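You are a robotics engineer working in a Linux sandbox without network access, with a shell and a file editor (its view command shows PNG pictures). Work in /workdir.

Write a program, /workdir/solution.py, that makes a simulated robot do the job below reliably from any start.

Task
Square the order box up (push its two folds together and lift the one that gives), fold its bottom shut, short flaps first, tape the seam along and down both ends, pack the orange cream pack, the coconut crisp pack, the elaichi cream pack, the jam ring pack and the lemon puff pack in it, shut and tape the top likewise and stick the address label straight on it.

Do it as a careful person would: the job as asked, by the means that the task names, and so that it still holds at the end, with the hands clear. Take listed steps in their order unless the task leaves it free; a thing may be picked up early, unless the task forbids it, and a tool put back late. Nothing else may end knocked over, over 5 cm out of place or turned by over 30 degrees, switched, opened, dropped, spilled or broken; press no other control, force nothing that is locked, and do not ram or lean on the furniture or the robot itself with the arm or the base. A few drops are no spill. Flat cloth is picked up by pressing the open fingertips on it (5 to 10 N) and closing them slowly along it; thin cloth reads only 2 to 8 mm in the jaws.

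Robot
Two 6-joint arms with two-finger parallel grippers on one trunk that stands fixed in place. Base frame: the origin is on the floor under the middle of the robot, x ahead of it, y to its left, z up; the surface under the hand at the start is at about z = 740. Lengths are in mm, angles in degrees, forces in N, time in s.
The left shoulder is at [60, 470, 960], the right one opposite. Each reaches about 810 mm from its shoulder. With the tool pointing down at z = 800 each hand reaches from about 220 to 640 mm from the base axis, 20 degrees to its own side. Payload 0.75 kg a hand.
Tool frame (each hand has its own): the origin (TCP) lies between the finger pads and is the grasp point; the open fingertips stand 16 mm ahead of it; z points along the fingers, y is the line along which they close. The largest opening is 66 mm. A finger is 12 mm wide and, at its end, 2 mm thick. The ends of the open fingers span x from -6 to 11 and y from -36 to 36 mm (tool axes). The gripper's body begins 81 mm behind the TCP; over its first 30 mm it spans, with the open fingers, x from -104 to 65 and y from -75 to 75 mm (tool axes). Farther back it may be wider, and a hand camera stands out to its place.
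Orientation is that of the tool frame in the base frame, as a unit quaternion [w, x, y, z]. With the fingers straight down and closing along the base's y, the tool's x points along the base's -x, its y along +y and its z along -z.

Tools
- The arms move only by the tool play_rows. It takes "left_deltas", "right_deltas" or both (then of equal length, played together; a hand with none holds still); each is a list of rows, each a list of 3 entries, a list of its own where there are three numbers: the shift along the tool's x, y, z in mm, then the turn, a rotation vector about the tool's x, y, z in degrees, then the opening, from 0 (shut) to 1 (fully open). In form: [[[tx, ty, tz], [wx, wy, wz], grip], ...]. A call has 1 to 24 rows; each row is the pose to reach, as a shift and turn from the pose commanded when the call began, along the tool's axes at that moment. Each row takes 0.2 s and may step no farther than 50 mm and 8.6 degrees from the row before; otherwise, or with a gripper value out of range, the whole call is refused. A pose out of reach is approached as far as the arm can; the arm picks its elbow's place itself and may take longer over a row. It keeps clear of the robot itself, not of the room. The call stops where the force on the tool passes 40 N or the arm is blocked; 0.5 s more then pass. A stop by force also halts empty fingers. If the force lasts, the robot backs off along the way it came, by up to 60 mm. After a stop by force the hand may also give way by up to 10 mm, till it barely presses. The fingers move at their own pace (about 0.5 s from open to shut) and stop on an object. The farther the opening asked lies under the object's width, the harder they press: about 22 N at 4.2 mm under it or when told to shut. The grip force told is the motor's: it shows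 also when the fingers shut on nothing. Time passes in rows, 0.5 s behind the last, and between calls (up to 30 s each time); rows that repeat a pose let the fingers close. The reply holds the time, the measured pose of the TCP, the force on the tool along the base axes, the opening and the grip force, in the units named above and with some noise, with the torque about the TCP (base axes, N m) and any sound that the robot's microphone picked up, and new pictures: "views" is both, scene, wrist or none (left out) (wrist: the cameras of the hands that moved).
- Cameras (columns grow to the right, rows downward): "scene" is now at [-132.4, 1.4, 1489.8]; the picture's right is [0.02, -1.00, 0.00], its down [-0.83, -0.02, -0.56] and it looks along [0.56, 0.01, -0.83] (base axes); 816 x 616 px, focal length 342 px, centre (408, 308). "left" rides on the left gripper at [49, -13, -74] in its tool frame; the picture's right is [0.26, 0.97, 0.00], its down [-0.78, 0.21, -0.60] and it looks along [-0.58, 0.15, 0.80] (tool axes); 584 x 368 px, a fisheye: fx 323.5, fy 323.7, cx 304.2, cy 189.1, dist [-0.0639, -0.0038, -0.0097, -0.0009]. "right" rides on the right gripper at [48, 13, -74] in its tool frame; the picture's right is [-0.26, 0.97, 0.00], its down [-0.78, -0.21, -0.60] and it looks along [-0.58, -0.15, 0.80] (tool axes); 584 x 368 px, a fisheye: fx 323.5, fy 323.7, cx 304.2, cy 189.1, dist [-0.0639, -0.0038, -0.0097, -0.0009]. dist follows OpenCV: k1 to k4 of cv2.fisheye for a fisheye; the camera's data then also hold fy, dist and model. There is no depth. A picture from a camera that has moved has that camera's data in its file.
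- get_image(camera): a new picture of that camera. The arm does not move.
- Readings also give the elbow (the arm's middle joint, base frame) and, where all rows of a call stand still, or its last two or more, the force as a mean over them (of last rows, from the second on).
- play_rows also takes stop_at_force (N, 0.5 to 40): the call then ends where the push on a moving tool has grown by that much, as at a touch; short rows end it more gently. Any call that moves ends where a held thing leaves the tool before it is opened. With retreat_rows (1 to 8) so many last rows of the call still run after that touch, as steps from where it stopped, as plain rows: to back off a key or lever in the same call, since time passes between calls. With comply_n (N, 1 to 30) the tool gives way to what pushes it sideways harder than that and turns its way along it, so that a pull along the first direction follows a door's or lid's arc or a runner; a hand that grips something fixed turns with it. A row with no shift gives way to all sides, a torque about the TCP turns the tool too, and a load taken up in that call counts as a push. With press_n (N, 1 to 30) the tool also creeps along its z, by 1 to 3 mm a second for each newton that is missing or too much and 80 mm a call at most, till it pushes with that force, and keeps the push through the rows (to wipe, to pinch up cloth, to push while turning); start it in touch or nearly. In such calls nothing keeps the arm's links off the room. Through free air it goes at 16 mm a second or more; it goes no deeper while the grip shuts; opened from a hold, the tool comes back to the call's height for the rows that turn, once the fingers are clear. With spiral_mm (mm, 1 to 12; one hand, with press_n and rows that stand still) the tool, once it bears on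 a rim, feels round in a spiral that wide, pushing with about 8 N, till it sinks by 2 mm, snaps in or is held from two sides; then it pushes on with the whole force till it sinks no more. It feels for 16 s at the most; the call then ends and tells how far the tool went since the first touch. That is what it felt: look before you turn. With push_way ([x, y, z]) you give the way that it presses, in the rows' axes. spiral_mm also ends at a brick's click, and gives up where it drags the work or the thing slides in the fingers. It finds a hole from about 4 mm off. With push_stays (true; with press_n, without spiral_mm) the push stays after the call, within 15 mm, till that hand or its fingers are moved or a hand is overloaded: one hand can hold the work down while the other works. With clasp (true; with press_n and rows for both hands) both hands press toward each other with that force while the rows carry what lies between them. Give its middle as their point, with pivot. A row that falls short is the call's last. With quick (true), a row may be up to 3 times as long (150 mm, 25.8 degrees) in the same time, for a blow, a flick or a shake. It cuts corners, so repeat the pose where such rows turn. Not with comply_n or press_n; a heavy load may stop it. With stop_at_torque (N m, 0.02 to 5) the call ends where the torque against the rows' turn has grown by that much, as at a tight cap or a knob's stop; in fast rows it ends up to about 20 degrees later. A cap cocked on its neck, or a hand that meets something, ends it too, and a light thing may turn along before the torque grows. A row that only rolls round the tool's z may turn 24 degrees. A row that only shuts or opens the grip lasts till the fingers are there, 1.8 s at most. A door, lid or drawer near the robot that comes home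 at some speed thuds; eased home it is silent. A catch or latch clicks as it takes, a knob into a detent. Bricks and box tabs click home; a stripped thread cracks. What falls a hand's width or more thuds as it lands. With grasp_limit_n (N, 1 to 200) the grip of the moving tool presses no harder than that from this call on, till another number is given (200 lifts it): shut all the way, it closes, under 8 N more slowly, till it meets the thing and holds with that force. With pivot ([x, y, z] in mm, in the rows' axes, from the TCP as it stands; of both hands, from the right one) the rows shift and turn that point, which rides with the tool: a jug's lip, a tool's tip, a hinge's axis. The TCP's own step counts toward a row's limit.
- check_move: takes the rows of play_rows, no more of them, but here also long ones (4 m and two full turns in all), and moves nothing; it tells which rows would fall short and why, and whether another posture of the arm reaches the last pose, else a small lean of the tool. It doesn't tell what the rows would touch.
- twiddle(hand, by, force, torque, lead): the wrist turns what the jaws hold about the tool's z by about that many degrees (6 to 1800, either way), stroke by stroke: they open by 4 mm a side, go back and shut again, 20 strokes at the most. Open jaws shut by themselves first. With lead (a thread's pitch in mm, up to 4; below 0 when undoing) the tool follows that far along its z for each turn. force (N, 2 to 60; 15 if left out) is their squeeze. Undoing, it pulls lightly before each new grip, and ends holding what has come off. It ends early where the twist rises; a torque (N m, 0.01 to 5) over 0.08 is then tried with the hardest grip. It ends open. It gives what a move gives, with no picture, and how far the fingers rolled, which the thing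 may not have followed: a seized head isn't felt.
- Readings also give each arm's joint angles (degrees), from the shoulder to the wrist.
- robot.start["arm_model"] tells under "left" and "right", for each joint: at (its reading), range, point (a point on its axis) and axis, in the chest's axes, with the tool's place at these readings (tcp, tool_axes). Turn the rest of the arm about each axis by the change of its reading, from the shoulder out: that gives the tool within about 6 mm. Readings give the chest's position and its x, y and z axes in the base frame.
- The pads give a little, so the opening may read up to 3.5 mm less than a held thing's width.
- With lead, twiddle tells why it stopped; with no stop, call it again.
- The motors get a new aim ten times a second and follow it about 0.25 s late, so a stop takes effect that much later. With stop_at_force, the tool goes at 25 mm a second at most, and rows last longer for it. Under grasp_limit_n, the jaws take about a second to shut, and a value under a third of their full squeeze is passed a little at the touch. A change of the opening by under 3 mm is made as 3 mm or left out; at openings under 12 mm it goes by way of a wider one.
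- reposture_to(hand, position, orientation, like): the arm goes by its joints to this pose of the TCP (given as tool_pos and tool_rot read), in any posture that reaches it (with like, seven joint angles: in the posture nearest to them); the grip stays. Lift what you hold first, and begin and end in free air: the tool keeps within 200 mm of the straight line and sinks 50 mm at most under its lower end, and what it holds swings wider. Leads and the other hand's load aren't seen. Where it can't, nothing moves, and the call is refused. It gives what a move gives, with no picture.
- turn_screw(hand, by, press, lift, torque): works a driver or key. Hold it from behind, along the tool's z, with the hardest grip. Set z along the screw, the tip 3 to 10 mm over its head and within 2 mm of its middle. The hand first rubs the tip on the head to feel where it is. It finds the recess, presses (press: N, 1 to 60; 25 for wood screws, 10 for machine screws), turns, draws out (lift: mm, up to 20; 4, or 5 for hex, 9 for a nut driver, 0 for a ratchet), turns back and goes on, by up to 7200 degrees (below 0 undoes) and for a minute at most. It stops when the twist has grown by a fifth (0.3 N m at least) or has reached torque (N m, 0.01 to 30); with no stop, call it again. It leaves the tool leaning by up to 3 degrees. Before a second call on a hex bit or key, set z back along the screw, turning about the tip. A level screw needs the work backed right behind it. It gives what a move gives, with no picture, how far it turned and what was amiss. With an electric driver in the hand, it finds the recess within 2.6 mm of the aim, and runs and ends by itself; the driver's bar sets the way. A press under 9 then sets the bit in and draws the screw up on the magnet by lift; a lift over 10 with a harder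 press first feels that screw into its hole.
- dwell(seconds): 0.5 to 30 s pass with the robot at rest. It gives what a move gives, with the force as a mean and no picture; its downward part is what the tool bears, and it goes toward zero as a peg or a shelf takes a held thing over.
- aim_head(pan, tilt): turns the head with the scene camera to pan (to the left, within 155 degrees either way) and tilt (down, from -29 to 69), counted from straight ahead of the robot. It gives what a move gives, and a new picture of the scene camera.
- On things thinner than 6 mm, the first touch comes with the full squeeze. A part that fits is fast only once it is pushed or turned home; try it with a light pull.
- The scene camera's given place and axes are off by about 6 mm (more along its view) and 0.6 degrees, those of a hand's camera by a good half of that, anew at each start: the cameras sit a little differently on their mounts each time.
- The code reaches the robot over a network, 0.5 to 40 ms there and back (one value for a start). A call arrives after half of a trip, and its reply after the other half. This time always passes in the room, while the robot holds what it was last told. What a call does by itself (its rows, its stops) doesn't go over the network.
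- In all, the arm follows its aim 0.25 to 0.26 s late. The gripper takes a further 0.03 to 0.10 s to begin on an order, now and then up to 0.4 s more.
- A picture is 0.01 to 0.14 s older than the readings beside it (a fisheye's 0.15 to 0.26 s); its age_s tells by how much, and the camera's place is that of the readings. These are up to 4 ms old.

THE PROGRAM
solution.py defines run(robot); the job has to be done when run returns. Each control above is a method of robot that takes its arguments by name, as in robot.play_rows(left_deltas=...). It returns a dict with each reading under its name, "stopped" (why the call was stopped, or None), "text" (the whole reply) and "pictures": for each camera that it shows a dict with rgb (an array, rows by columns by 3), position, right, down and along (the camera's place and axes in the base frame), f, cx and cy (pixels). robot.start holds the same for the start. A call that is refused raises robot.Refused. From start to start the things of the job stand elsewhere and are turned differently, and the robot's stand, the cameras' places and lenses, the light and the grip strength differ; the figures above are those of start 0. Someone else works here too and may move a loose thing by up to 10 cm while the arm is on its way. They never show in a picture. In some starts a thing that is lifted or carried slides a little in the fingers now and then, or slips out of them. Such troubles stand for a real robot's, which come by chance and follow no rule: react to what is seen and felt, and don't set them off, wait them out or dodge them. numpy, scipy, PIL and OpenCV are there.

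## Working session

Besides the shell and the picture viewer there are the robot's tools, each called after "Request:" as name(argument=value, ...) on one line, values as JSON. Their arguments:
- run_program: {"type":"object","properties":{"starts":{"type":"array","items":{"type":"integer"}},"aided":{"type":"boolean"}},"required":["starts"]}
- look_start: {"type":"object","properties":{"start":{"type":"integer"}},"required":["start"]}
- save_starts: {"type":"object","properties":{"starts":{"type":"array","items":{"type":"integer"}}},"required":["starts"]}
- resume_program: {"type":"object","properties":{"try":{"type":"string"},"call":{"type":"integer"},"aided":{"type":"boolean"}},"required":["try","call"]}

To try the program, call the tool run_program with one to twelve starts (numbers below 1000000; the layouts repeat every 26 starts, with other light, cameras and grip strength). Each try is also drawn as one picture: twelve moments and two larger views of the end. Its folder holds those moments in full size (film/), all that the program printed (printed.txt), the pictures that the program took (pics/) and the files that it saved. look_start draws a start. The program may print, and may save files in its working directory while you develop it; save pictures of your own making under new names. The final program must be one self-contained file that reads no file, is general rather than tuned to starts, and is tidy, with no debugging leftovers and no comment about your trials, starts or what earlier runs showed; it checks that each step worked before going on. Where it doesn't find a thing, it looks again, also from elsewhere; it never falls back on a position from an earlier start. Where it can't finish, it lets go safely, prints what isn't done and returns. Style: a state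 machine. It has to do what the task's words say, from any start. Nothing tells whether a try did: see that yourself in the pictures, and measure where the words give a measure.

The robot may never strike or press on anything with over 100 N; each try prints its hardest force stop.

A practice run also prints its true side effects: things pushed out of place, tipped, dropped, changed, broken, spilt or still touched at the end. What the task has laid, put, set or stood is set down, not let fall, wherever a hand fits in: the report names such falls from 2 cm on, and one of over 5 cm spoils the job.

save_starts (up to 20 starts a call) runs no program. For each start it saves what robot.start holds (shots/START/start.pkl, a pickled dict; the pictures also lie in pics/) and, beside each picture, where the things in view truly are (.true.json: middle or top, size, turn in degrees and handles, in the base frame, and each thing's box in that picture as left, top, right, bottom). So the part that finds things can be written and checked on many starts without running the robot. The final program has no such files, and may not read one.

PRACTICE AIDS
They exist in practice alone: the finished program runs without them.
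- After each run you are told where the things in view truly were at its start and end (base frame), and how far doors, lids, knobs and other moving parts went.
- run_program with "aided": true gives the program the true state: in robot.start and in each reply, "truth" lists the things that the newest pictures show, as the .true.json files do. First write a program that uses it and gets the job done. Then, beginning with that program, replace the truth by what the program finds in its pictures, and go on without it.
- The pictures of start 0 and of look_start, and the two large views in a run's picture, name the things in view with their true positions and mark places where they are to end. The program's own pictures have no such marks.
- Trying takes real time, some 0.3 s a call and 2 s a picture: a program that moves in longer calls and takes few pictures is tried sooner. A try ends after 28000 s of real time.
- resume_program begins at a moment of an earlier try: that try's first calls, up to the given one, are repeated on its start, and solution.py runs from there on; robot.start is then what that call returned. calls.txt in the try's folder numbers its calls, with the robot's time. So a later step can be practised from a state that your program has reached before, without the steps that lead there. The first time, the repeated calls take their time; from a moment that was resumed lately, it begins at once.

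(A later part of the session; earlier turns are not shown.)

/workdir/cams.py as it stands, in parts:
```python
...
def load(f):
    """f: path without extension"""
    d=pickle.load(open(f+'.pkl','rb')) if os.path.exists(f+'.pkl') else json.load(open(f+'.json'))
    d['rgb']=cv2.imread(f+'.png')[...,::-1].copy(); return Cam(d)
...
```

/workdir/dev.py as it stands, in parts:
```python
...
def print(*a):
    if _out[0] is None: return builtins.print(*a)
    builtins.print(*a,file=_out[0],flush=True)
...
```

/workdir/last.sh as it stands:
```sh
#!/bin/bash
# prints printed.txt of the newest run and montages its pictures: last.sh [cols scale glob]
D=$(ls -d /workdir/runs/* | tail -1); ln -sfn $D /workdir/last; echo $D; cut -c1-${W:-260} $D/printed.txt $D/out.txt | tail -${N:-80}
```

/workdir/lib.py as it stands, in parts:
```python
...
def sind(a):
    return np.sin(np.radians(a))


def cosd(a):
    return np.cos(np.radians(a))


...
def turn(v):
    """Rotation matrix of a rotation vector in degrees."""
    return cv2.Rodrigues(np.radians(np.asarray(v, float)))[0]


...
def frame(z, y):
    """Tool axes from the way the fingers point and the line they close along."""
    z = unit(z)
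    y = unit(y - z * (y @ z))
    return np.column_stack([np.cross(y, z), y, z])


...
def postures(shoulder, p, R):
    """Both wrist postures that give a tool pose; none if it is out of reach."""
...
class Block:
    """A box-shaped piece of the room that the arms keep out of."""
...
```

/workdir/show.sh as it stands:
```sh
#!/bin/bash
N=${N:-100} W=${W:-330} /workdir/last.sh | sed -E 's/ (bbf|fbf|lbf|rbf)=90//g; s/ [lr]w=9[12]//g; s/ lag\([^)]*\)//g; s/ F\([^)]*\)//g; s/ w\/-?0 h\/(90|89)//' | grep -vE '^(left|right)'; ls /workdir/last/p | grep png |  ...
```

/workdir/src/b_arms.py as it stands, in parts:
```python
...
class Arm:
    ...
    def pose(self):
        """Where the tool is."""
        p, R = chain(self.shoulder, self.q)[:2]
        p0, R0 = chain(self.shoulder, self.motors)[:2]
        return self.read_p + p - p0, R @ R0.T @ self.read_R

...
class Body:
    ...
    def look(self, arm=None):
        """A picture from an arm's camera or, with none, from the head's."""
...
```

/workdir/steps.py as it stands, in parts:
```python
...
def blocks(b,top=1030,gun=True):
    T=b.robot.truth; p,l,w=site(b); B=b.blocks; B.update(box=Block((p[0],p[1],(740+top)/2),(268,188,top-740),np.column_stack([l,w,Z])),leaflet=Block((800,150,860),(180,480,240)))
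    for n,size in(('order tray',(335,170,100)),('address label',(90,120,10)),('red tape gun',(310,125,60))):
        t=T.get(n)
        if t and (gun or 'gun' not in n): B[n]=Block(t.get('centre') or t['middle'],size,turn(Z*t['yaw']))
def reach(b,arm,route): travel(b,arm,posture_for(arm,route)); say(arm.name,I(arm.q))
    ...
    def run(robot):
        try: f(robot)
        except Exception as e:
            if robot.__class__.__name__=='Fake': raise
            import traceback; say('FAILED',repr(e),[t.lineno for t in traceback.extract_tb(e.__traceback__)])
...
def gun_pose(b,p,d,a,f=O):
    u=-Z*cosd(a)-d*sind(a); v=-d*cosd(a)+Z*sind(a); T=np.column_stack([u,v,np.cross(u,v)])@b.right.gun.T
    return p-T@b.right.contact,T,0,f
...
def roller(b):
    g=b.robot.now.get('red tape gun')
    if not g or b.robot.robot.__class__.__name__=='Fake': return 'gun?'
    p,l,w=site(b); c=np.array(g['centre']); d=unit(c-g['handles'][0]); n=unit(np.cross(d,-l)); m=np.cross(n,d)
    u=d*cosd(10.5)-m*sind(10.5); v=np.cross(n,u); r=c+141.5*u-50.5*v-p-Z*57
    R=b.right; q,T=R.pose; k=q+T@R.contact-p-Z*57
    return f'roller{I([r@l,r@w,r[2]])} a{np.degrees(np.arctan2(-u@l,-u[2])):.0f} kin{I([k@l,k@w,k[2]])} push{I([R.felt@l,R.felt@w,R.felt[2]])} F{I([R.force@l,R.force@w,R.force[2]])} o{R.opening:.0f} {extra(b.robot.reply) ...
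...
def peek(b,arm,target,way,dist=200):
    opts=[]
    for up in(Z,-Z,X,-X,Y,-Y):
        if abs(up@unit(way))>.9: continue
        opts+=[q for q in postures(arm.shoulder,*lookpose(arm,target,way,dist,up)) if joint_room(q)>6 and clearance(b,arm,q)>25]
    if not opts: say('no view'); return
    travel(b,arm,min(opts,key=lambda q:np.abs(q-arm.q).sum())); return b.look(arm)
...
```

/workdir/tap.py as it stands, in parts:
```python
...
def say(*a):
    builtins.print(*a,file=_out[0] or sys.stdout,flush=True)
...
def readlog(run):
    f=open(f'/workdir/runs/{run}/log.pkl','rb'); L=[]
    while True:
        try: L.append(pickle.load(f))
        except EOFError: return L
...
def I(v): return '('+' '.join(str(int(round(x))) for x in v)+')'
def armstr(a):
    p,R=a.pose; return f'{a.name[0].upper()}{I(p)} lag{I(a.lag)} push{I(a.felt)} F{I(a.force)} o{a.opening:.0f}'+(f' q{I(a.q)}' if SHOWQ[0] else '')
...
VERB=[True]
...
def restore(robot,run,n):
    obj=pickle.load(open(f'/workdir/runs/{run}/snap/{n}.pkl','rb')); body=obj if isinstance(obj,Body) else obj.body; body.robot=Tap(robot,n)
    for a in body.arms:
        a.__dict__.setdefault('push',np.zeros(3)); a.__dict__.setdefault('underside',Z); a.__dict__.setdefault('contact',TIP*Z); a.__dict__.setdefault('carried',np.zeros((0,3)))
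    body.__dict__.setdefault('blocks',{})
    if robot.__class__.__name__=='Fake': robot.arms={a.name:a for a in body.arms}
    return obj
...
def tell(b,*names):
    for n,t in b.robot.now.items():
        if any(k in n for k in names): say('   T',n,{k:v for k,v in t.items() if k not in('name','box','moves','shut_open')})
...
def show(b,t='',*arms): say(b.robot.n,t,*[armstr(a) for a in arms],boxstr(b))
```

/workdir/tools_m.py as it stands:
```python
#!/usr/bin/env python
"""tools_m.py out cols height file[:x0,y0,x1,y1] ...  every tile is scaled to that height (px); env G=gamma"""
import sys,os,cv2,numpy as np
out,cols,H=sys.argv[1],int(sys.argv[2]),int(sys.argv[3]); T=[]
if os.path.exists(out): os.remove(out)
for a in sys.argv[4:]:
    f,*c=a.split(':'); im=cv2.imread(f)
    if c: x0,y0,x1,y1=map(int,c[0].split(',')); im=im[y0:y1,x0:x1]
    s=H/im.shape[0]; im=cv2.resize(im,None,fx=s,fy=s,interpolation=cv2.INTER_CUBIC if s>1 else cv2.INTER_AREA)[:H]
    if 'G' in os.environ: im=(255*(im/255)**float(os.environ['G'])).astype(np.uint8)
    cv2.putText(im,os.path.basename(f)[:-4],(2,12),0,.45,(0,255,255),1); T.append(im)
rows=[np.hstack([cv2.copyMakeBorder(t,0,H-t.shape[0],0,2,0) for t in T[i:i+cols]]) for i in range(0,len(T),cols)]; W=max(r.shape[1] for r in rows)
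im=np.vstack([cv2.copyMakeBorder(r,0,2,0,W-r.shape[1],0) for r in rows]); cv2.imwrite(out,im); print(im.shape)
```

View /workdir/tmp/m.png

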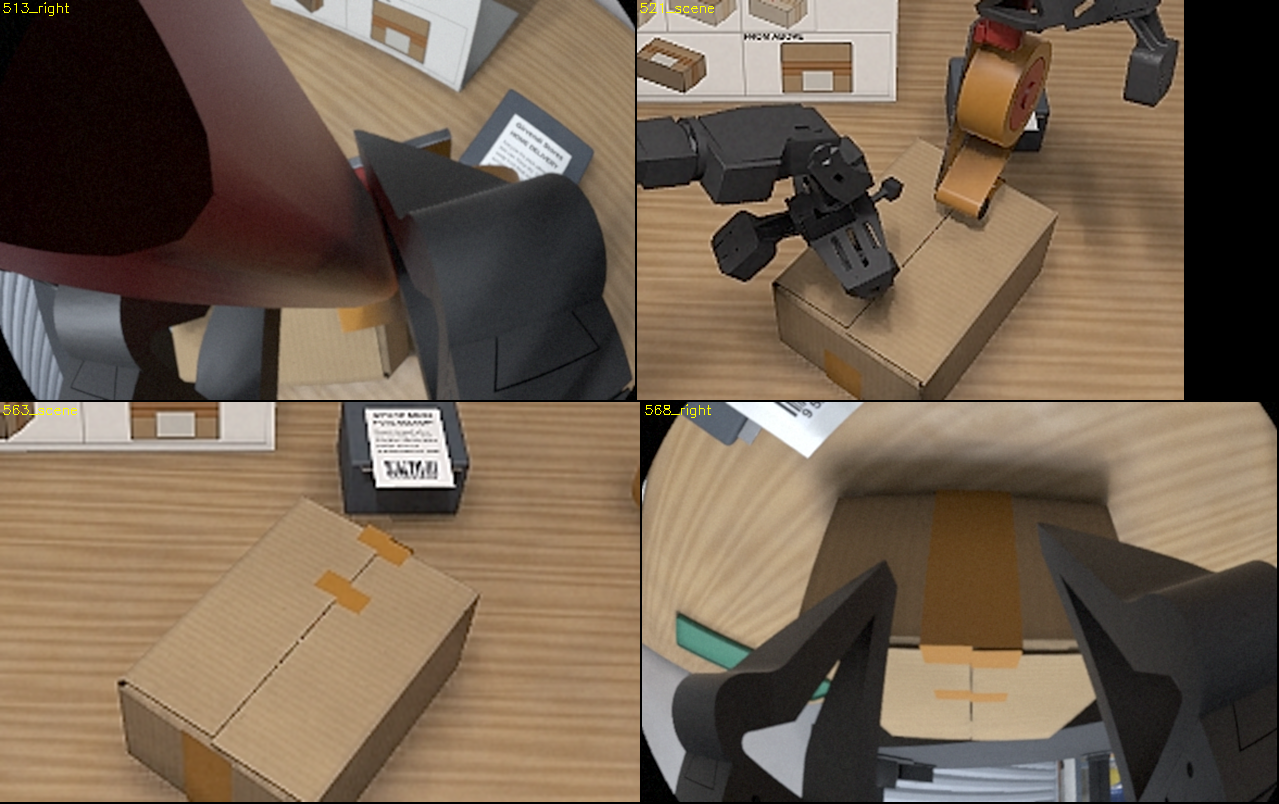

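```bash
cd /workdir && cat > tmp/t3.py <<'E'
import sys; sys.path.insert(0,'/workdir')
from steps import *
for run,ns,psi,c in(('054_start1',list(range(188,196))+list(range(207,213)),143,vec(399,-67,883)),('062_start1',list(range(511,519))+list(range(530,536)),142.3,vec(370,-69,795))):
    l=turn(Z*psi)[:,0]; w=np.cross(Z,l)
    for e in readlog(run):
        if e['n'] in ns and e['name']=='play_rows':
            T={t['name']:t for t in e['r']['truth']}; g=T.get('red tape gun'); d=np.array(g['centre'])-g['handles'][0]
            b=pickle.load(open(f'/workdir/runs/{run}/snap/{e["n"]}.pkl','rb')); R=b.right; G=R.pose[1]@R.gun
            print(e['n'],'lean w %.1f'%np.degrees(np.arcsin(d@w/np.linalg.norm(d))),'kin lean %.1f skew %.1f'%(np.degrees(np.arcsin(G[:,0]@w)),np.degrees(np.arcsin(G[:,1]@w))),g['yaw'],g['tilt'],g['foot_top_z'][0]-c[2]-57,len(e['k']['right_deltas']),e['r'].get('heard',''),[(n[10:],t['now']) for n,t in T.items() if 'flap' in n and ('top' in n)==(run[2]=='2')])
E
python tmp/t3.py
```

```text
188 lean w -1.9 kin lean 0.9 skew -0.8 134.0 91 -2.0 6  [('left bottom flap', 90.0), ('back bottom flap', 90.3), ('front bottom flap', 90.2), ('right bottom flap', 90.0)]
191 lean w -2.1 kin lean -0.2 skew -0.8 133.0 92 -15.0 4  [('left bottom flap', 90.0), ('back bottom flap', 90.3), ('front bottom flap', 90.3), ('right bottom flap', 90.0)]
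192 lean w -1.0 kin lean -0.2 skew -0.9 141.0 91 -19.0 4 rip [('left bottom flap', 90.0), ('back bottom flap', 90.3), ('front bottom flap', 90.3), ('right bottom flap', 90.0)]
193 lean w 1.1 kin lean 0.6 skew -0.6 149.0 89 -25.0 5 rip [('left bottom flap', 90.0), ('back bottom flap', 90.3), ('front bottom flap', 90.3), ('right bottom flap', 90.0)]
194 lean w 0.2 kin lean 0.5 skew -0.4 148.0 89 -25.0 6 rip [('left bottom flap', 90.0), ('back bottom flap', 90.3), ('front bottom flap', 90.3), ('right bottom flap', 90.1)]
195 lean w 1.1 kin lean 0.6 skew -0.8 149.0 89 -25.0 4 rip [('left bottom flap', 90.0), ('back bottom flap', 90.3), ('front bottom flap', 90.3), ('right bottom flap', 90.1)]
207 lean w -0.9 kin lean -1.0 skew -0.8 -36.0 89 -5.0 5  [('back bottom flap', 90.2), ('left bottom flap', 90.0), ('front bottom flap', 90.2), ('right bottom flap', 90.0)]
208 lean w -1.3 kin lean -1.1 skew -1.1 -35.0 89 -6.0 4  [('back bottom flap', 90.3), ('left bottom flap', 90.0), ('front bottom flap', 90.2), ('right bottom flap', 90.0)]
209 lean w -0.1 kin lean -0.1 skew -0.8 -37.0 89 -6.0 12 rip [('back bottom flap', 90.3), ('left bottom flap', 90.0), ('front bottom flap', 90.2), ('right bottom flap', 90.0)]
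210 lean w -0.7 kin lean 0.1 skew -0.4 -37.0 88 -7.0 14 rip, rip [('back bottom flap', 90.3), ('left bottom flap', 90.0), ('front bottom flap', 90.2), ('right bottom flap', 90.0)]
211 lean w -1.2 kin lean -0.1 skew -0.5 -36.0 89 -7.0 10 rip, rip [('back bottom flap', 90.3), ('left bottom flap', 90.0), ('front bottom flap', 90.1), ('right bottom flap', 90.0)]
212 lean w -1.4 kin lean -0.8 skew 0.3 -35.0 90 0.0 6  [('back bottom flap', 90.3), ('left bottom flap', 90.0), ('front bottom flap', 90.1), ('right bottom flap', 90.0)]
511 lean w 1.5 kin lean 0.9 skew -0.0 164.0 88 -2.0 6  [('left top flap', 90.0), ('front top flap', 90.3), ('back top flap', 90.0), ('right top flap', 90.0)]
514 lean w 0.8 kin lean -0.4 skew 0.4 153.0 89 -17.0 4 rip [('left top flap', 90.0), ('front top flap', 90.3), ('back top flap', 90.1), ('right top flap', 90.0)]
515 lean w 1.1 kin lean -0.1 skew 0.8 153.0 89 -21.0 4  [('left top flap', 90.0), ('front top flap', 90.3), ('back top flap', 90.2), ('right top flap', 90.0)]
516 lean w 0.8 kin lean -0.1 skew 0.2 156.0 89 -19.0 5  [('left top flap', 90.0), ('front top flap', 90.3), ('back top flap', 90.3), ('right top flap', 90.0)]
517 lean w 1.6 kin lean 0.2 skew 0.3 158.0 88 -19.0 6  [('left top flap', 90.0), ('front top flap', 90.3), ('back top flap', 90.3), ('right top flap', 90.0)]
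518 lean w 0.8 kin lean -0.2 skew -0.1 156.0 89 -18.0 4  [('left top flap', 90.0), ('front top flap', 90.3), ('back top flap', 90.2), ('right top flap', 90.0)]
530 lean w 1.7 kin lean -0.2 skew 0.2 -43.0 86 -7.0 5  [('front top flap', 90.0), ('left top flap', 89.7), ('back top flap', 89.9), ('right top flap', 89.7)]
531 lean w 1.4 kin lean -0.3 skew -0.4 -43.0 86 -8.0 4 snap, rip [('front top flap', 90.0), ('left top flap', 89.7), ('back top flap', 90.0), ('right top flap', 89.7)]
532 lean w 2.9 kin lean 0.3 skew -0.1 -45.0 85 -8.0 12  [('front top flap', 90.0), ('left top flap', 89.8), ('back top flap', 90.0), ('right top flap', 89.8)]
533 lean w 3.1 kin lean 0.4 skew 0.1 -43.0 84 -9.0 14 snap [('front top flap', 90.0), ('left top flap', 89.8), ('back top flap', 90.0), ('right top flap', 89.8)]
534 lean w 3.4 kin lean 0.5 skew 0.6 -43.0 85 -9.0 10  [('front top flap', 90.0), ('left top flap', 89.8), ('back top flap', 90.0), ('right top flap', 89.8)]
535 lean w 1.8 kin lean -0.4 skew 0.9 -41.0 87 -5.0 6  [('front top flap', 90.0), ('left top flap', 89.8), ('back top flap', 90.0), ('right top flap', 89.8)]
```

```bash
cd /workdir && cat > solution.py <<'E'
import sys; sys.path.insert(0,'/workdir')
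from steps import *
import steps
@guard
def run(robot):
    b=restore(robot,'062_start1',531); L,R=b.arms; VERB[0]=False; fake=robot.__class__.__name__=='Fake'
    l=turn(Z*142.3)[:,0]; w=np.cross(Z,l); p=vec(370,-69,795); steps.site=lambda b:(p,l,w); top=p+Z*57
    def at(e,z,a,fz,tilt=0,ew=0):
        _,T,g,f=gun_pose(b,O,l,a,-Z*fz); T=turn(l*tilt)@T
        return top+l*e+Z*z+w*ew-T@R.contact,T,g,f
    def go(k,step=8):
        b.go(R,at(*k),step=step,wait=1); T=b.robot.now
        say(b.robot.n,k,step,roller(b).split(' o2')[0],'tilt',T.get('red tape gun',{}).get('tilt'),[T.get(n+' top flap',{}).get('now') for n in('front','back')],b.robot.reply.get('heard',''))
    go((-48,10,24,14)); go((-20,10,24,14)); go((10,10,26,14)); go((10,10,26,7)); go((35,10,28,7),2); go((60,10,32,7),2)
    go((60,24,32,0)); go((60,24,32,0,-4.5,-8)); go((60,10,32,0,-4.5,-8)); go((60,10,32,7,-4.5,-8)); go((90,10,38,7,-4.5,-8)); go((120,10,46,7,-4.5,-8)); go((120,40,46,0,-4.5,-8))
    b.go(R,at(-60,60,24,0)); go((-45,50,24,0)); b.look()
E
python dry.py 062_start1 531
```

```text
dry ok, 30 s,  {'hands': (7, [67, 16], ['(389 23 864)', '(256 23 1090)']), 'table': (83, [67, 14, 12], ''), 'stand': (63, [67, 15, 12], ''), 'pitch': (27, [67, 14, 12], ''), 'room': (31, [67, 16, 12], '')}
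```

Request:
resume_program(try="062_start1", call=531, aided=true)

```text
start 1: the program ran to its end; ended at 902 s after 17 calls; force stops 0; side effects: order box front top is still touched; order gun is still touched; order gun does not stay where it was left; picture: runs/063_start1/film.png
truly, at the start (base frame, mm): order box middle [421.0, 104.0, 742.0], turned -84.0 degrees; orange cream pack middle [313.0, 355.0, 766.0], turned -84.0 degrees; order box inside top [374.0, 99.0, 833.0], turned -84.0 degrees; coconut crisp pack middle [376.0, 367.0, 766.0], turned -87.0 degrees; elaichi cream pack middle [440.0, 367.0, 766.0], turned -83.0 degrees; jam ring pack middle [503.0, 379.0, 766.0], turned -86.0 degrees; lemon puff pack middle [568.0, 379.0, 766.0], turned -84.0 degrees; address label middle [637.0, -190.0, 815.0], turned -90.0 degrees; order box back bottom flap middle [340.0, -85.0, 752.0], turned to 0.0 degrees (shut 90.0, open 0.0); order box back wall middle [438.0, -75.0, 752.0], turned to 178.0 degrees (shut 90.0, open 0.0); order box front bottom flap middle [322.0, 94.0, 742.0], turned to 0.0 degrees (shut 90.0, open 0.0); order box left bottom flap middle [322.0, 135.0, 749.0], turned to 0.0 degrees (shut 90.0, open 0.0); order box left wall middle [417.0, 144.0, 749.0], turned to 2.0 degrees (shut 90.0, open 0.0); order tray middle [440.0, 370.0, 746.0], turned -85.0 degrees; order box back top flap middle [537.0, -65.0, 752.0], turned to 0.0 degrees (shut 90.0, open 0.0); order box front top flap middle [519.0, 114.0, 742.0], turned to 0.0 degrees (shut 90.0, open 0.0)
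truly, at the end (base frame, mm): order box middle [428.0, 2.0, 795.0], turned -37.0 degrees; coconut crisp pack middle [414.0, -91.0, 769.0], turned 52.0 degrees; jam ring pack middle [413.0, -92.0, 813.0], turned 54.0 degrees; lemon puff pack middle [365.0, -53.0, 809.0], turned 52.0 degrees; address label middle [637.0, -190.0, 815.0], turned -90.0 degrees; order box front top flap middle [400.0, -34.0, 848.0], turned to 90.2 degrees (shut 90.0, open 0.0); red tape gun middle [398.0, -94.0, 1047.0], turned -36.0 degrees; order box left top flap middle [301.0, -18.0, 844.0], turned to 90.0 degrees (shut 90.0, open 0.0); order box back top flap middle [340.0, -104.0, 848.0], turned to 90.0 degrees (shut 90.0, open 0.0); order box left wall middle [265.0, 10.0, 795.0], turned to 91.6 degrees (shut 90.0, open 0.0); order box right top flap middle [440.0, -120.0, 844.0], turned to 90.0 degrees (shut 90.0, open 0.0); order box back wall middle [313.0, -141.0, 795.0], turned to 88.4 degrees (shut 90.0, open 0.0); label feeder middle [663.0, -190.0, 777.0], turned -90.0 degrees; order tray middle [440.0, 370.0, 746.0], turned -85.0 degrees; order box leaflet middle [808.0, 150.0, 873.0], turned -90.0 degrees
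truly, parts that move: order box back bottom flap turns from 90 (shut) to 0 (open) degrees: 0 at the start, 0 to 0 on the way, 0 at the end; order box back wall turns from 90 (shut) to 0 (open) degrees: 178 at the start, 88.4 to 178 on the way, 88.4 at the end; order box front bottom flap turns from 90 (shut) to 0 (open) degrees: 0 at the start, 0 to 0 on the way, 0 at the end; order box left bottom flap turns from 90 (shut) to 0 (open) degrees: 0 at the start, 0 to 0 on the way, 0 at the end; order box left wall turns from 90 (shut) to 0 (open) degrees: 2 at the start, 2 to 91.6 on the way, 91.6 at the end; order box back top flap turns from 90 (shut) to 0 (open) degrees: 0 at the start, 0 to 90.3 on the way, 90 at the end; order box front top flap turns from 90 (shut) to 0 (open) degrees: 0 at the start, 0 to 90.3 on the way, 90.2 at the end; order box left top flap turns from 90 (shut) to 0 (open) degrees: 90 at the start, 89.9 to 90 on the way, 90 at the end
```

```bash
cd /workdir && ./last.sh; G=.8 ./tools_m.py tmp/m.png 1 380 $(ls last/p/*scene.png | tail -1):300,190,560,380
```

```text
/workdir/runs/063_start1
532 (-48, 10, 24, 14) 8 roller(-58 4 10) a29 kin(-41 1 7) push(-2 0 -14) F(1 -2 14) tilt 87 [90.3, 90.1] 
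533 (-20, 10, 24, 14) 8 roller(-54 7 9) a32 kin(-32 4 4) push(2 -1 -12) F(-2 1 7) tilt 86 [90.3, 90.1] 
534 (10, 10, 26, 14) 8 roller(-24 6 10) a34 kin(-1 3 3) push(2 1 -11) F(-2 2 6) tilt 86 [90.3, 90.1] rip
535 (10, 10, 26, 7) 8 roller(-16 8 10) a33 kin(7 3 4) push(0 0 -5) F(-1 1 1) tilt 87 [90.3, 90.1] 
536 (35, 10, 28, 7) 2 roller(14 7 9) a33 kin(35 2 4) push(1 2 -2) F(-1 1 1) tilt 87 [90.3, 90.1] rip
537 (60, 10, 32, 7) 2 roller(38 8 10) a38 kin(60 2 2) push(0 2 -3) F(-2 3 -1) tilt 87 [90.3, 90.1] rip
538 (60, 24, 32, 0) 8 roller(54 -1 21) a34 kin(65 1 20) push(0 2 3) F(0 0 -6) tilt 90 [90.3, 90.0] 
539 (60, 24, 32, 0, -4.5, -8) 8 roller(49 -8 22) a35 kin(62 -7 20) push(0 2 3) F(2 -4 -4) tilt 94 [90.3, 90.0] 
540 (60, 10, 32, 0, -4.5, -8) 8 roller(49 -12 11) a35 kin(60 -9 9) push(0 3 2) F(0 0 -1) tilt 95 [90.3, 90.0] 
541 (60, 10, 32, 7, -4.5, -8) 8 roller(47 -13 11) a36 kin(61 -9 8) push(-1 2 -7) F(2 -2 6) tilt 94 [90.2, 90.0] rip
542 (90, 10, 38, 7, -4.5, -8) 8 roller(73 -11 11) a43 kin(87 -8 5) push(1 2 -5) F(-3 4 0) tilt 94 [90.2, 90.1] rip
543 (120, 10, 46, 7, -4.5, -8) 8 roller(105 -8 10) a50 kin(119 -6 3) push(0 1 -4) F(-4 3 0) tilt 93 [90.2, 90.1] rip
544 (120, 40, 46, 0, -4.5, -8) 8 roller(113 -10 38) a48 kin(126 -6 33) push(0 1 3) F(0 -1 -6) tilt 94 [90.2, 90.1] rip
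546 (-45, 50, 24, 0) 8 roller(-54 -2 46) a26 kin(-43 2 46) push(1 2 3) F(0 0 -2) tilt 90 [90.2, 90.0] 
(382, 522, 3)
```

View /workdir/tmp/m.png

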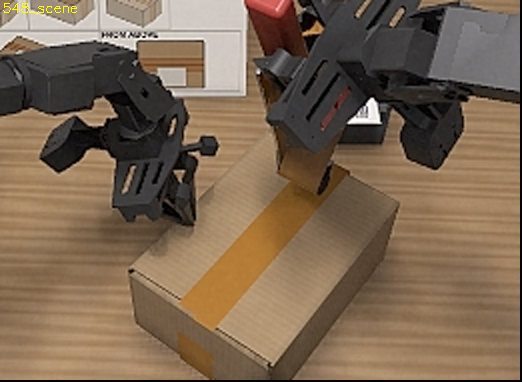

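```bash
cd /workdir && grep -E '^(50[5-8]|51[4-8]|53[0-9]) ' runs/062_start1/out.txt | sed -E 's/ o2.*heard/ /' | cut -c1-140; grep -E '^(18[2-5]|19[1-5]|20[7-9]|21[01]) ' runs/054_start1/out.txt | cut -c1-140; python - <<'E'
import sys; sys.path.insert(0,'/workdir')
from tap import *
for run,ns in(('062_start1',[505,506,507,508,514,515,516,517,530,531,532,533,534]),('054_start1',[182,183,184,185,191,192,193,194,207,208,209,210,211])):
    print([(e['n'],round(e['r']['right_wrist_force'][2],1),round(float(np.hypot(*e['r']['right_wrist_force'][:2])),1)) for e in readlog(run) if e['n'] in ns])
E
```

```text
505 (-146, -50, -15, 3) roller(-145 3 -56) a-14 kin(-141 1 -51) push(2 -1 0)   
506 (-124, -50, -15, 8) roller(-146 1 -65) a-7 kin(-117 0 -51) push(7 1 2)  rip 
507 (-124, -25, -15, 8) roller(-147 2 -42) a-5 kin(-115 2 -27) push(6 1 3)  snap, rip 
508 (-124, 6, -15, 8) roller(-146 2 -10) a-6 kin(-114 1 3) push(6 1 3)  rip 
514 (-111, 14, -10) roller(-118 4 9) a-8 kin(-107 -2 17) push(0 0 -1)  rip 
515 (-111, 14, -10, 0, 7) roller(-116 6 9) a-9 kin(-110 -1 14) push(0 1 -8)   
516 (-80, 12, -10, 0, 7) roller(-91 8 9) a-8 kin(-84 3 14) push(0 -4 -10)   
517 (-45, 12, -10, 0, 7) roller(-56 10 9) a-8 kin(-49 4 14) push(0 -6 -12)   
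518 (-45, 12, -10) roller(-54 7 9) a-8 kin(-47 2 14) push(0 -3 -2)   
530 (-50, 12, 24) roller(-54 10 10) a25 kin(-48 0 11) push(0 3 2)   
531 (-50, 12, 24, 0, 7) roller(-57 9 9) a26 kin(-48 -1 10) push(0 3 -5)  snap, rip 
532 (30, 12, 26, 0, 7) roller(20 14 10) a28 kin(27 0 9) push(1 1 -5)   
533 (90, 12, 38, 0, 7) roller(80 19 10) a40 kin(89 1 7) push(0 1 -5)  snap 
534 (124, 12, 48, 0, 7) roller(115 22 9) a50 kin(124 2 4) push(0 1 -4)   
535 (128, 16, 52) roller(126 14 14) a52 kin(131 -2 13) push(-1 3 1)   
536 (165, 16, 62) roller(165 21 13) a61 kin(168 -1 12) push(-1 2 2)   
537 (160, -8, 70) roller(158 26 -11) a69 kin(162 -2 -13) push(0 3 2)   
538 (146, -8, 70, -6) roller(148 19 -22) a64 kin(139 -4 -6) push(-5 3 0)  rip 
539 (146, -55, 70, -6) roller(147 27 -65) a65 kin(137 -3 -49) push(-5 2 -1)  rip, snap, rip 
182 (-146, -50, -15, 3) roller(-145 1 -54) a-15 kin(-142 -1 -51) push(3 0 0)   
183 (-124, -50, -15, 8) roller(-146 -7 -64) a-7 kin(-116 -4 -50) push(8 1 0)   
184 (-124, -25, -15, 8) roller(-145 -8 -41) a-7 kin(-114 -3 -27) push(7 1 2)  rip 
185 (-124, 6, -15, 8) roller(-145 -9 -8) a-6 kin(-115 -4 6) push(6 0 2)  rip 
191 (-111, 14, -10) roller(-122 -9 10) a-7 kin(-108 -5 19) push(0 -1 -3)   
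192 (-111, 14, -10, 0, 7) roller(-118 -5 10) a-8 kin(-110 -4 16) push(0 0 -7)  rip 
193 (-80, 12, -10, 0, 7) roller(-80 4 11) a-12 kin(-87 1 10) push(0 -3 -8)  rip 
194 (-45, 12, -10, 0, 7) roller(-45 2 11) a-12 kin(-52 1 10) push(0 -3 -8)  rip 
195 (-45, 12, -10) roller(-42 4 11) a-12 kin(-49 1 10) push(0 -2 0)  rip 
207 (-50, 12, 24) roller(-43 -3 11) a22 kin(-50 -5 14) push(0 4 1)   
208 (-50, 12, 24, 0, 7) roller(-43 -4 10) a22 kin(-48 -5 13) push(0 3 -6)   
209 (30, 12, 26, 0, 7) roller(15 1 11) a29 kin(23 -2 9) push(1 3 -4)  rip 
210 (90, 12, 38, 0, 7) roller(80 1 10) a40 kin(87 1 7) push(1 1 -5)  rip, rip 
211 (124, 12, 48, 0, 7) roller(115 -1 10) a50 kin(124 1 4) push(1 0 -4)  rip, rip 
[(505, -4.5, 7.6), (506, -4.7, 10.3), (507, -7.1, 4.8), (508, -7.2, 5.8), (514, 1.8, 1.6), (515, 9.5, 0.2), (516, 4.8, 3.9), (517, 5.3, 3.3), (530, -0.7, 0.8), (531, 8.0, 2.0), (532, 2.5, 3.1), (533, -0.1, 4.1), (534, 0.5, 4.4)]
[(182, -3.2, 8.6), (183, -3.1, 10.3), (184, -6.6, 6.3), (185, -6.7, 4.1), (191, 1.4, 6.4), (192, 5.4, 5.1), (193, 4.9, 3.7), (194, 3.4, 4.3), (207, 3.4, 3.5), (208, 8.0, 1.4), (209, 0.7, 3.5), (210, 0.7, 5.0), (211, -0.4, 4.9)]
```

```bash
cd /workdir && cat > solution.py <<'E'
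import sys; sys.path.insert(0,'/workdir')
from steps import *
import steps
@guard
def run(robot):
    b=restore(robot,'062_start1',531); L,R=b.arms; VERB[0]=False; fake=robot.__class__.__name__=='Fake'
    l=turn(Z*142.3)[:,0]; w=np.cross(Z,l); p=vec(370,-69,795); steps.site=lambda b:(p,l,w); top=p+Z*57
    def at(e,z,fz,tilt=0,ew=0):
        _,T,g,f=gun_pose(b,O,l,24+max(0,e)*.1,-Z*fz); T=turn(l*tilt)@T
        return top+l*e+Z*z+w*ew-T@R.contact,T,g,f
    def go(*k,step=8):
        b.go(R,at(*k),step=step,wait=1); T=b.robot.now
        say(b.robot.n,k,roller(b).split(' o2')[0],'tilt',T.get('red tape gun',{}).get('tilt'),[T.get(n+' top flap',{}).get('now') for n in('front','back')],b.robot.reply.get('heard',''))
    go(-30,12,7); go(-12,12,7); b.look(); go(-12,12,9); go(-12,12,11); go(-12,12,13); go(6,12,7); go(24,12,7); b.look(); go(42,12,4); go(60,12,4); go(78,12,2); go(96,12,2); go(114,12,0); go(114,40,0)
    b.go(R,at(-60,60,0)); go(-45,50,0); b.look()
E
python dry.py 062_start1 531 | cut -c1-60
```

```text
dry ok, 22 s,  {'hands': (6, [67, 14, 12], ['(389 23 864)', 
```

Request:
resume_program(try="062_start1", call=531, aided=true)

```text
start 1: the program ran to its end; ended at 896 s after 21 calls; force stops 0; side effects: order box front top is still touched; order gun is still touched; order gun does not stay where it was left; picture: runs/064_start1/film.png
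truly, at the start (base frame, mm): order box middle [421.0, 104.0, 742.0], turned -84.0 degrees; orange cream pack middle [313.0, 355.0, 766.0], turned -84.0 degrees; order box inside top [374.0, 99.0, 833.0], turned -84.0 degrees; coconut crisp pack middle [376.0, 367.0, 766.0], turned -87.0 degrees; elaichi cream pack middle [440.0, 367.0, 766.0], turned -83.0 degrees; jam ring pack middle [503.0, 379.0, 766.0], turned -86.0 degrees; lemon puff pack middle [568.0, 379.0, 766.0], turned -84.0 degrees; address label middle [637.0, -190.0, 815.0], turned -90.0 degrees; order box back bottom flap middle [340.0, -85.0, 752.0], turned to 0.0 degrees (shut 90.0, open 0.0); order box back wall middle [438.0, -75.0, 752.0], turned to 178.0 degrees (shut 90.0, open 0.0); order box front bottom flap middle [322.0, 94.0, 742.0], turned to 0.0 degrees (shut 90.0, open 0.0); order box left bottom flap middle [322.0, 135.0, 749.0], turned to 0.0 degrees (shut 90.0, open 0.0); order box left wall middle [417.0, 144.0, 749.0], turned to 2.0 degrees (shut 90.0, open 0.0); order tray middle [440.0, 370.0, 746.0], turned -85.0 degrees; order box back top flap middle [537.0, -65.0, 752.0], turned to 0.0 degrees (shut 90.0, open 0.0); order box front top flap middle [519.0, 114.0, 742.0], turned to 0.0 degrees (shut 90.0, open 0.0)
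truly, at the end (base frame, mm): order box middle [428.0, 2.0, 795.0], turned -37.0 degrees; address label middle [637.0, -190.0, 815.0], turned -90.0 degrees; order box front top flap middle [400.0, -34.0, 848.0], turned to 90.2 degrees (shut 90.0, open 0.0); red tape gun middle [398.0, -93.0, 1047.0], turned -36.0 degrees; order box left top flap middle [301.0, -18.0, 844.0], turned to 90.0 degrees (shut 90.0, open 0.0); order box back top flap middle [341.0, -104.0, 848.0], turned to 89.9 degrees (shut 90.0, open 0.0); order box left wall middle [265.0, 10.0, 795.0], turned to 91.6 degrees (shut 90.0, open 0.0); order box back wall middle [313.0, -141.0, 795.0], turned to 88.4 degrees (shut 90.0, open 0.0); label feeder middle [663.0, -190.0, 777.0], turned -90.0 degrees; order tray middle [440.0, 370.0, 746.0], turned -85.0 degrees; order box leaflet middle [808.0, 150.0, 873.0], turned -90.0 degrees
truly, parts that move: order box back bottom flap turns from 90 (shut) to 0 (open) degrees: 0 at the start, 0 to 0 on the way, 0 at the end; order box back wall turns from 90 (shut) to 0 (open) degrees: 178 at the start, 88.4 to 178 on the way, 88.4 at the end; order box front bottom flap turns from 90 (shut) to 0 (open) degrees: 0 at the start, 0 to 0 on the way, 0 at the end; order box left bottom flap turns from 90 (shut) to 0 (open) degrees: 0 at the start, 0 to 0 on the way, 0 at the end; order box left wall turns from 90 (shut) to 0 (open) degrees: 2 at the start, 2 to 91.6 on the way, 91.6 at the end; order box back top flap turns from 90 (shut) to 0 (open) degrees: 0 at the start, 0 to 90.1 on the way, 89.9 at the end; order box front top flap turns from 90 (shut) to 0 (open) degrees: 0 at the start, 0 to 90.3 on the way, 90.2 at the end; order box left top flap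 turns from 90 (shut) to 0 (open) degrees: 90 at the start, 90 to 90 on the way, 90 at the end
```

```bash
cd /workdir && ./last.sh; G=.8 ./tools_m.py tmp/m.png 3 330 $(ls last/p/*scene.png | tail -3 | sed 's/$/:330,210,530,370/')
```

```text
/workdir/runs/064_start1
532 (-30, 12, 7) roller(-46 6 9) a27 kin(-36 1 9) push(1 1 -5) F(-3 3 2) tilt 87 [90.2, 90.1] 
533 (-12, 12, 7) roller(-29 8 10) a28 kin(-17 2 9) push(1 -1 -6) F(-2 2 2) tilt 87 [90.3, 90.1] rip
536 (-12, 12, 9) roller(-28 5 10) a27 kin(-15 0 9) push(1 3 -6) F(0 0 4) tilt 87 [90.3, 90.1] 
537 (-12, 12, 11) roller(-28 5 10) a27 kin(-15 0 9) push(1 4 -7) F(-2 0 5) tilt 87 [90.3, 90.1] 
538 (-12, 12, 13) roller(-26 7 9) a28 kin(-12 -1 8) push(1 5 -8) F(0 0 7) tilt 87 [90.3, 90.1] 
539 (6, 12, 7) roller(-13 5 10) a29 kin(3 1 7) push(1 4 -2) F(-1 3 1) tilt 87 [90.3, 90.1] rip
540 (24, 12, 7) roller(6 8 10) a31 kin(22 1 7) push(1 3 -3) F(-1 2 1) tilt 87 [90.3, 90.1] rip
543 (42, 12, 4) roller(29 5 9) a32 kin(44 1 6) push(0 2 0) F(-2 3 -2) tilt 87 [90.3, 90.0] 
544 (60, 12, 4) roller(48 5 9) a33 kin(63 2 6) push(0 2 0) F(-2 3 -2) tilt 87 [90.3, 90.0] 
545 (78, 12, 2) roller(69 0 10) a34 kin(83 1 7) push(0 2 1) F(-3 4 -3) tilt 89 [90.3, 90.0] 
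546 (96, 12, 2) roller(86 -1 10) a36 kin(101 1 7) push(-1 3 1) F(-2 3 -4) tilt 89 [90.3, 90.0] 
547 (114, 12, 0) roller(106 -2 13) a38 kin(118 -1 10) push(-1 2 2) F(-3 3 -4) tilt 89 [90.2, 90.0] 
548 (114, 40, 0) roller(109 2 38) a37 kin(122 2 34) push(0 1 3) F(1 -1 -6) tilt 89 [90.2, 90.0] snap
550 (-45, 50, 0) roller(-56 -2 46) a27 kin(-42 1 46) push(0 3 3) F(0 0 -2) tilt 89 [90.2, 89.9] 
(332, 1242, 3)
```

View /workdir/tmp/m.png

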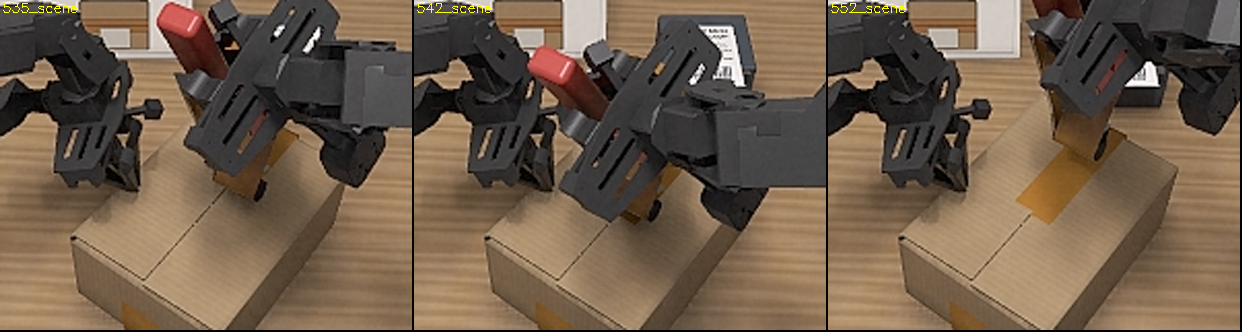

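```bash
cd /workdir
cat > solution.py <<'E'
import sys; sys.path.insert(0,'/workdir')
from steps import *
import steps
@guard
def run(robot):
    b=restore(robot,'062_start1',563); L,R=b.arms; VERB[0]=False; fake=robot.__class__.__name__=='Fake'
    l=turn(Z*142.3)[:,0]; w=np.cross(Z,l); p=vec(370,-69,795); top=p+Z*56
    b.blocks['address label']=Block((650,-190,778),(140,100,76))
    peek(b,R,vec(590,-190,812),vec(.3,1,-.35),230); 
    R.contact=TIP*Z
    def at(q,d,t,g=None,s=SG): T=frame(d*cosd(t)-Z*sind(t),Z*s); return q-T@R.contact,T,g
    q=vec(593,-190,815); t=22
    def tel(): tell(b,'address')
    b.go(R,(*R.goal,.35)); reach(b,R,[at(q-X*40+Z*25,X,t),at(q,X,t),at(q-X*100+Z*40,X,t)]); b.go(R,at(q-X*25,X,t),step=10); b.look(R)
    b.go(R,at(q,X,t),step=6); b.look(R); b.go(R,at(q,X,t,0),wait=4); show(b,'pinch',R); b.look(R); tel()
    for k in(15,35,70): b.go(R,at(q-X*k*.7+Z*k*.8,X,t),step=5); say(k,armstr(R),b.robot.reply.get('heard')); b.look(); tel()
    b.look(R); b.go(R,at(q-X*70+Z*160,X,t)); b.look(); b.look(R); tel()
    for k in(-60,): say([I(x) for x in postures(R.shoulder,*at(top+l*k+w*48+Z*8,l,30)[:2])],[I(x) for x in postures(R.shoulder,*at(top-l*k+w*48+Z*8,-l,30)[:2])])
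    P,T=R.pose; peek(b,L,P+X*60-Z*25,vec(0,-1,-.1),260); tel()
SG=1
E
python dry.py 062_start1 563; grep -vE '^   T' tmp/dry/out.txt | cut -c1-150; sed -i 's/^SG=1/SG=-1/' solution.py;  python dry.py 062_start1 563; grep -vE '^   T' tmp/dry/out.txt | cut -c1-150
```

```text
dry ok, 53 s,  {'hands': (119, [67, 19, 107], ['(573 -21 997)', '(509 -187 1001)']), 'table': (43, [67, 14], ''), 'stand': (134, [67, 14, 14], ''), 'pitch': (4, [67, 19, 107], ''), 'room': (23, [67, 17], '')}
right (44 38 107 -117 46 -125)
581 pinch R(578 -190 814) lag(0 0 -7) push(-10 -5 8) F(1 0 -2) o0 box(428 94 795) l0/0 w/0 h/90 e0 
15 R(567 -191 839) lag(-1 -1 6) push(11 6 -8) F(1 0 -2) o0 snap
35 R(553 -191 855) lag(-1 -1 6) push(11 6 -8) F(1 0 -2) o0 snap
70 R(528 -191 882) lag(-1 -1 5) push(11 6 -7) F(1 0 -2) o0 snap
['(24 48 73 50 96 -40)', '(24 48 73 -130 -96 140)'] ['(81 48 73 -50 96 -140)', '(81 48 73 130 -96 40)']
dry ok, 53 s,  {'hands': (85, [67, 19, 107], ['(573 -21 997)', '(510 -187 1002)']), 'table': (43, [67, 15], ''), 'stand': (135, [67, 14, 14], ''), 'pitch': (4, [67, 19, 107], ''), 'room': (23, [67, 17], '')}
right (44 38 107 64 -46 -125)
581 pinch R(578 -190 814) lag(0 0 -7) push(-10 -5 8) F(1 0 -2) o0 box(428 94 795) l0/0 w/0 h/90 e0 
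15 R(567 -191 839) lag(-1 -1 6) push(11 6 -8) F(1 0 -2) o0 snap
35 R(553 -191 855) lag(-1 -1 6) push(11 6 -8) F(1 0 -2) o0 snap
70 R(528 -191 882) lag(-1 -1 5) push(11 6 -7) F(1 0 -2) o0 snap
['(24 48 73 50 96 140)', '(24 48 73 -130 -96 -40)'] ['(81 48 73 -50 96 40)', '(81 48 73 130 -96 -140)']
```

```bash
cd /workdir && sed -i 's/^SG=-1/SG=1/' solution.py
```

```text
(no output)
```

Request:
resume_program(try="062_start1", call=563, aided=true)

```text
start 1: the program ran to its end; ended at 964 s after 42 calls; force stops 0; side effects: order label is still touched; picture: runs/065_start1/film.png
truly, at the start (base frame, mm): order box middle [421.0, 104.0, 742.0], turned -84.0 degrees; orange cream pack middle [313.0, 355.0, 766.0], turned -84.0 degrees; order box inside top [374.0, 99.0, 833.0], turned -84.0 degrees; coconut crisp pack middle [376.0, 367.0, 766.0], turned -87.0 degrees; elaichi cream pack middle [440.0, 367.0, 766.0], turned -83.0 degrees; jam ring pack middle [503.0, 379.0, 766.0], turned -86.0 degrees; lemon puff pack middle [568.0, 379.0, 766.0], turned -84.0 degrees; address label middle [637.0, -190.0, 815.0], turned -90.0 degrees; order box back bottom flap middle [340.0, -85.0, 752.0], turned to 0.0 degrees (shut 90.0, open 0.0); order box back wall middle [438.0, -75.0, 752.0], turned to 178.0 degrees (shut 90.0, open 0.0); order box front bottom flap middle [322.0, 94.0, 742.0], turned to 0.0 degrees (shut 90.0, open 0.0); order box left bottom flap middle [322.0, 135.0, 749.0], turned to 0.0 degrees (shut 90.0, open 0.0); order box left wall middle [417.0, 144.0, 749.0], turned to 2.0 degrees (shut 90.0, open 0.0); order tray middle [440.0, 370.0, 746.0], turned -85.0 degrees; order box back top flap middle [537.0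, -65.0, 752.0], turned to 0.0 degrees (shut 90.0, open 0.0); order box front top flap middle [519.0, 114.0, 742.0], turned to 0.0 degrees (shut 90.0, open 0.0)
truly, at the end (base frame, mm): order box middle [416.0, 16.0, 795.0], turned -42.0 degrees; address label middle [559.0, -191.0, 951.0], turned -91.0 degrees; order box right top flap middle [418.0, -108.0, 844.0], turned to 89.9 degrees (shut 90.0, open 0.0); order box right wall middle [451.0, -139.0, 795.0], turned to 91.6 degrees (shut 90.0, open 0.0); order box front top flap middle [385.0, -18.0, 848.0], turned to 90.2 degrees (shut 90.0, open 0.0); order box back top flap middle [320.0, -84.0, 848.0], turned to 89.8 degrees (shut 90.0, open 0.0); label feeder middle [663.0, -190.0, 777.0], turned -90.0 degrees; order box front bottom flap middle [385.0, -18.0, 742.0], turned to 90.0 degrees (shut 90.0, open 0.0); order box back wall middle [289.0, -118.0, 795.0], turned to 88.4 degrees (shut 90.0, open 0.0); order box left top flap middle [288.0, 6.0, 844.0], turned to 89.9 degrees (shut 90.0, open 0.0); order box leaflet middle [808.0, 150.0, 873.0], turned -90.0 degrees; order box left wall middle [255.0, 37.0, 795.0], turned to 91.6 degrees (shut 90.0, open 0.0); red tape gun middle [598.0, -492.0, 769.0], turned -20.0 degrees
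truly, parts that move: order box back bottom flap turns from 90 (shut) to 0 (open) degrees: 0 at the start, 0 to 0 on the way, 0 at the end; order box back wall turns from 90 (shut) to 0 (open) degrees: 178 at the start, 88.4 to 178 on the way, 88.4 at the end; order box front bottom flap turns from 90 (shut) to 0 (open) degrees: 0 at the start, 0 to 90 on the way, 90 at the end; order box left bottom flap turns from 90 (shut) to 0 (open) degrees: 0 at the start, 0 to 0 on the way, 0 at the end; order box left wall turns from 90 (shut) to 0 (open) degrees: 2 at the start, 2 to 91.6 on the way, 91.6 at the end; order box back top flap turns from 90 (shut) to 0 (open) degrees: 0 at the start, 0 to 90.1 on the way, 89.8 at the end; order box front top flap turns from 90 (shut) to 0 (open) degrees: 0 at the start, 0 to 90.3 on the way, 90.2 at the end; order box left top flap turns from 90 (shut) to 0 (open) degrees: 90 at the start, 89.9 to 90 on the way, 89.9 at the end
```

```bash
cd /workdir && ./show.sh; G=.8 ./tools_m.py tmp/m.png 3 330 $(ls last/p/*right.png last/p/*left.png | sort) $(ls last/p/*scene.png | tail -4 | sed 's/$/:420,170,620,330/')
```

```text
/workdir/runs/065_start1
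581 pinch R(580 -189 830) push(4 2 -7) o0 box(357 -53 794) l139/-0 e3 btf=90 ftf=90 ltf=90
   T address label {'centre': [639.0, -190.0, 822.0], 'size': [76.0, 114.0, 0.0], 'yaw': -91.0, 'tilt': 0, 'foot_top_z': [815.0, 828.0]}
15 R(568 -190 833) push(1 0 0) o0 None
   T address label {'centre': [626.0, -191.0, 823.0], 'size': [76.0, 114.0, 0.0], 'yaw': -91.0, 'tilt': 2, 'foot_top_z': [815.0, 831.0]}
35 R(554 -191 848) push(0 0 0) o0 None
   T address label {'centre': [611.0, -192.0, 831.0], 'size': [76.0, 114.0, 0.0], 'yaw': -91.0, 'tilt': 16, 'foot_top_z': [815.0, 846.0]}
70 R(532 -197 875) push(-2 1 1) o0 None
   T address label {'centre': [584.0, -199.0, 844.0], 'size': [76.0, 114.0, 0.0], 'yaw': -91.0, 'tilt': 34, 'foot_top_z': [815.0, 874.0]}
   T address label {'centre': [558.0, -192.0, 948.0], 'size': [76.0, 114.0, 0.0], 'yaw': -91.0, 'tilt': 37, 'foot_top_z': [917.0, 980.0]}
['(24 48 73 50 96 -40)', '(24 48 73 -130 -96 140)'] ['(81 48 73 -50 96 -140)', '(81 48 73 130 -96 40)']
   T address label {'centre': [559.0, -191.0, 951.0], 'size': [76.0, 114.0, 0.0], 'yaw': -91.0, 'tilt': 37, 'foot_top_z': [919.0, 982.0]}
563_scene.png 568_right.png 577_right.png 580_right.png 583_right.png 586_scene.png 589_scene.png 592_scene.png 594_right.png 597_scene.png 599_right.png 605_left.png (1328, 1578, 3)
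```

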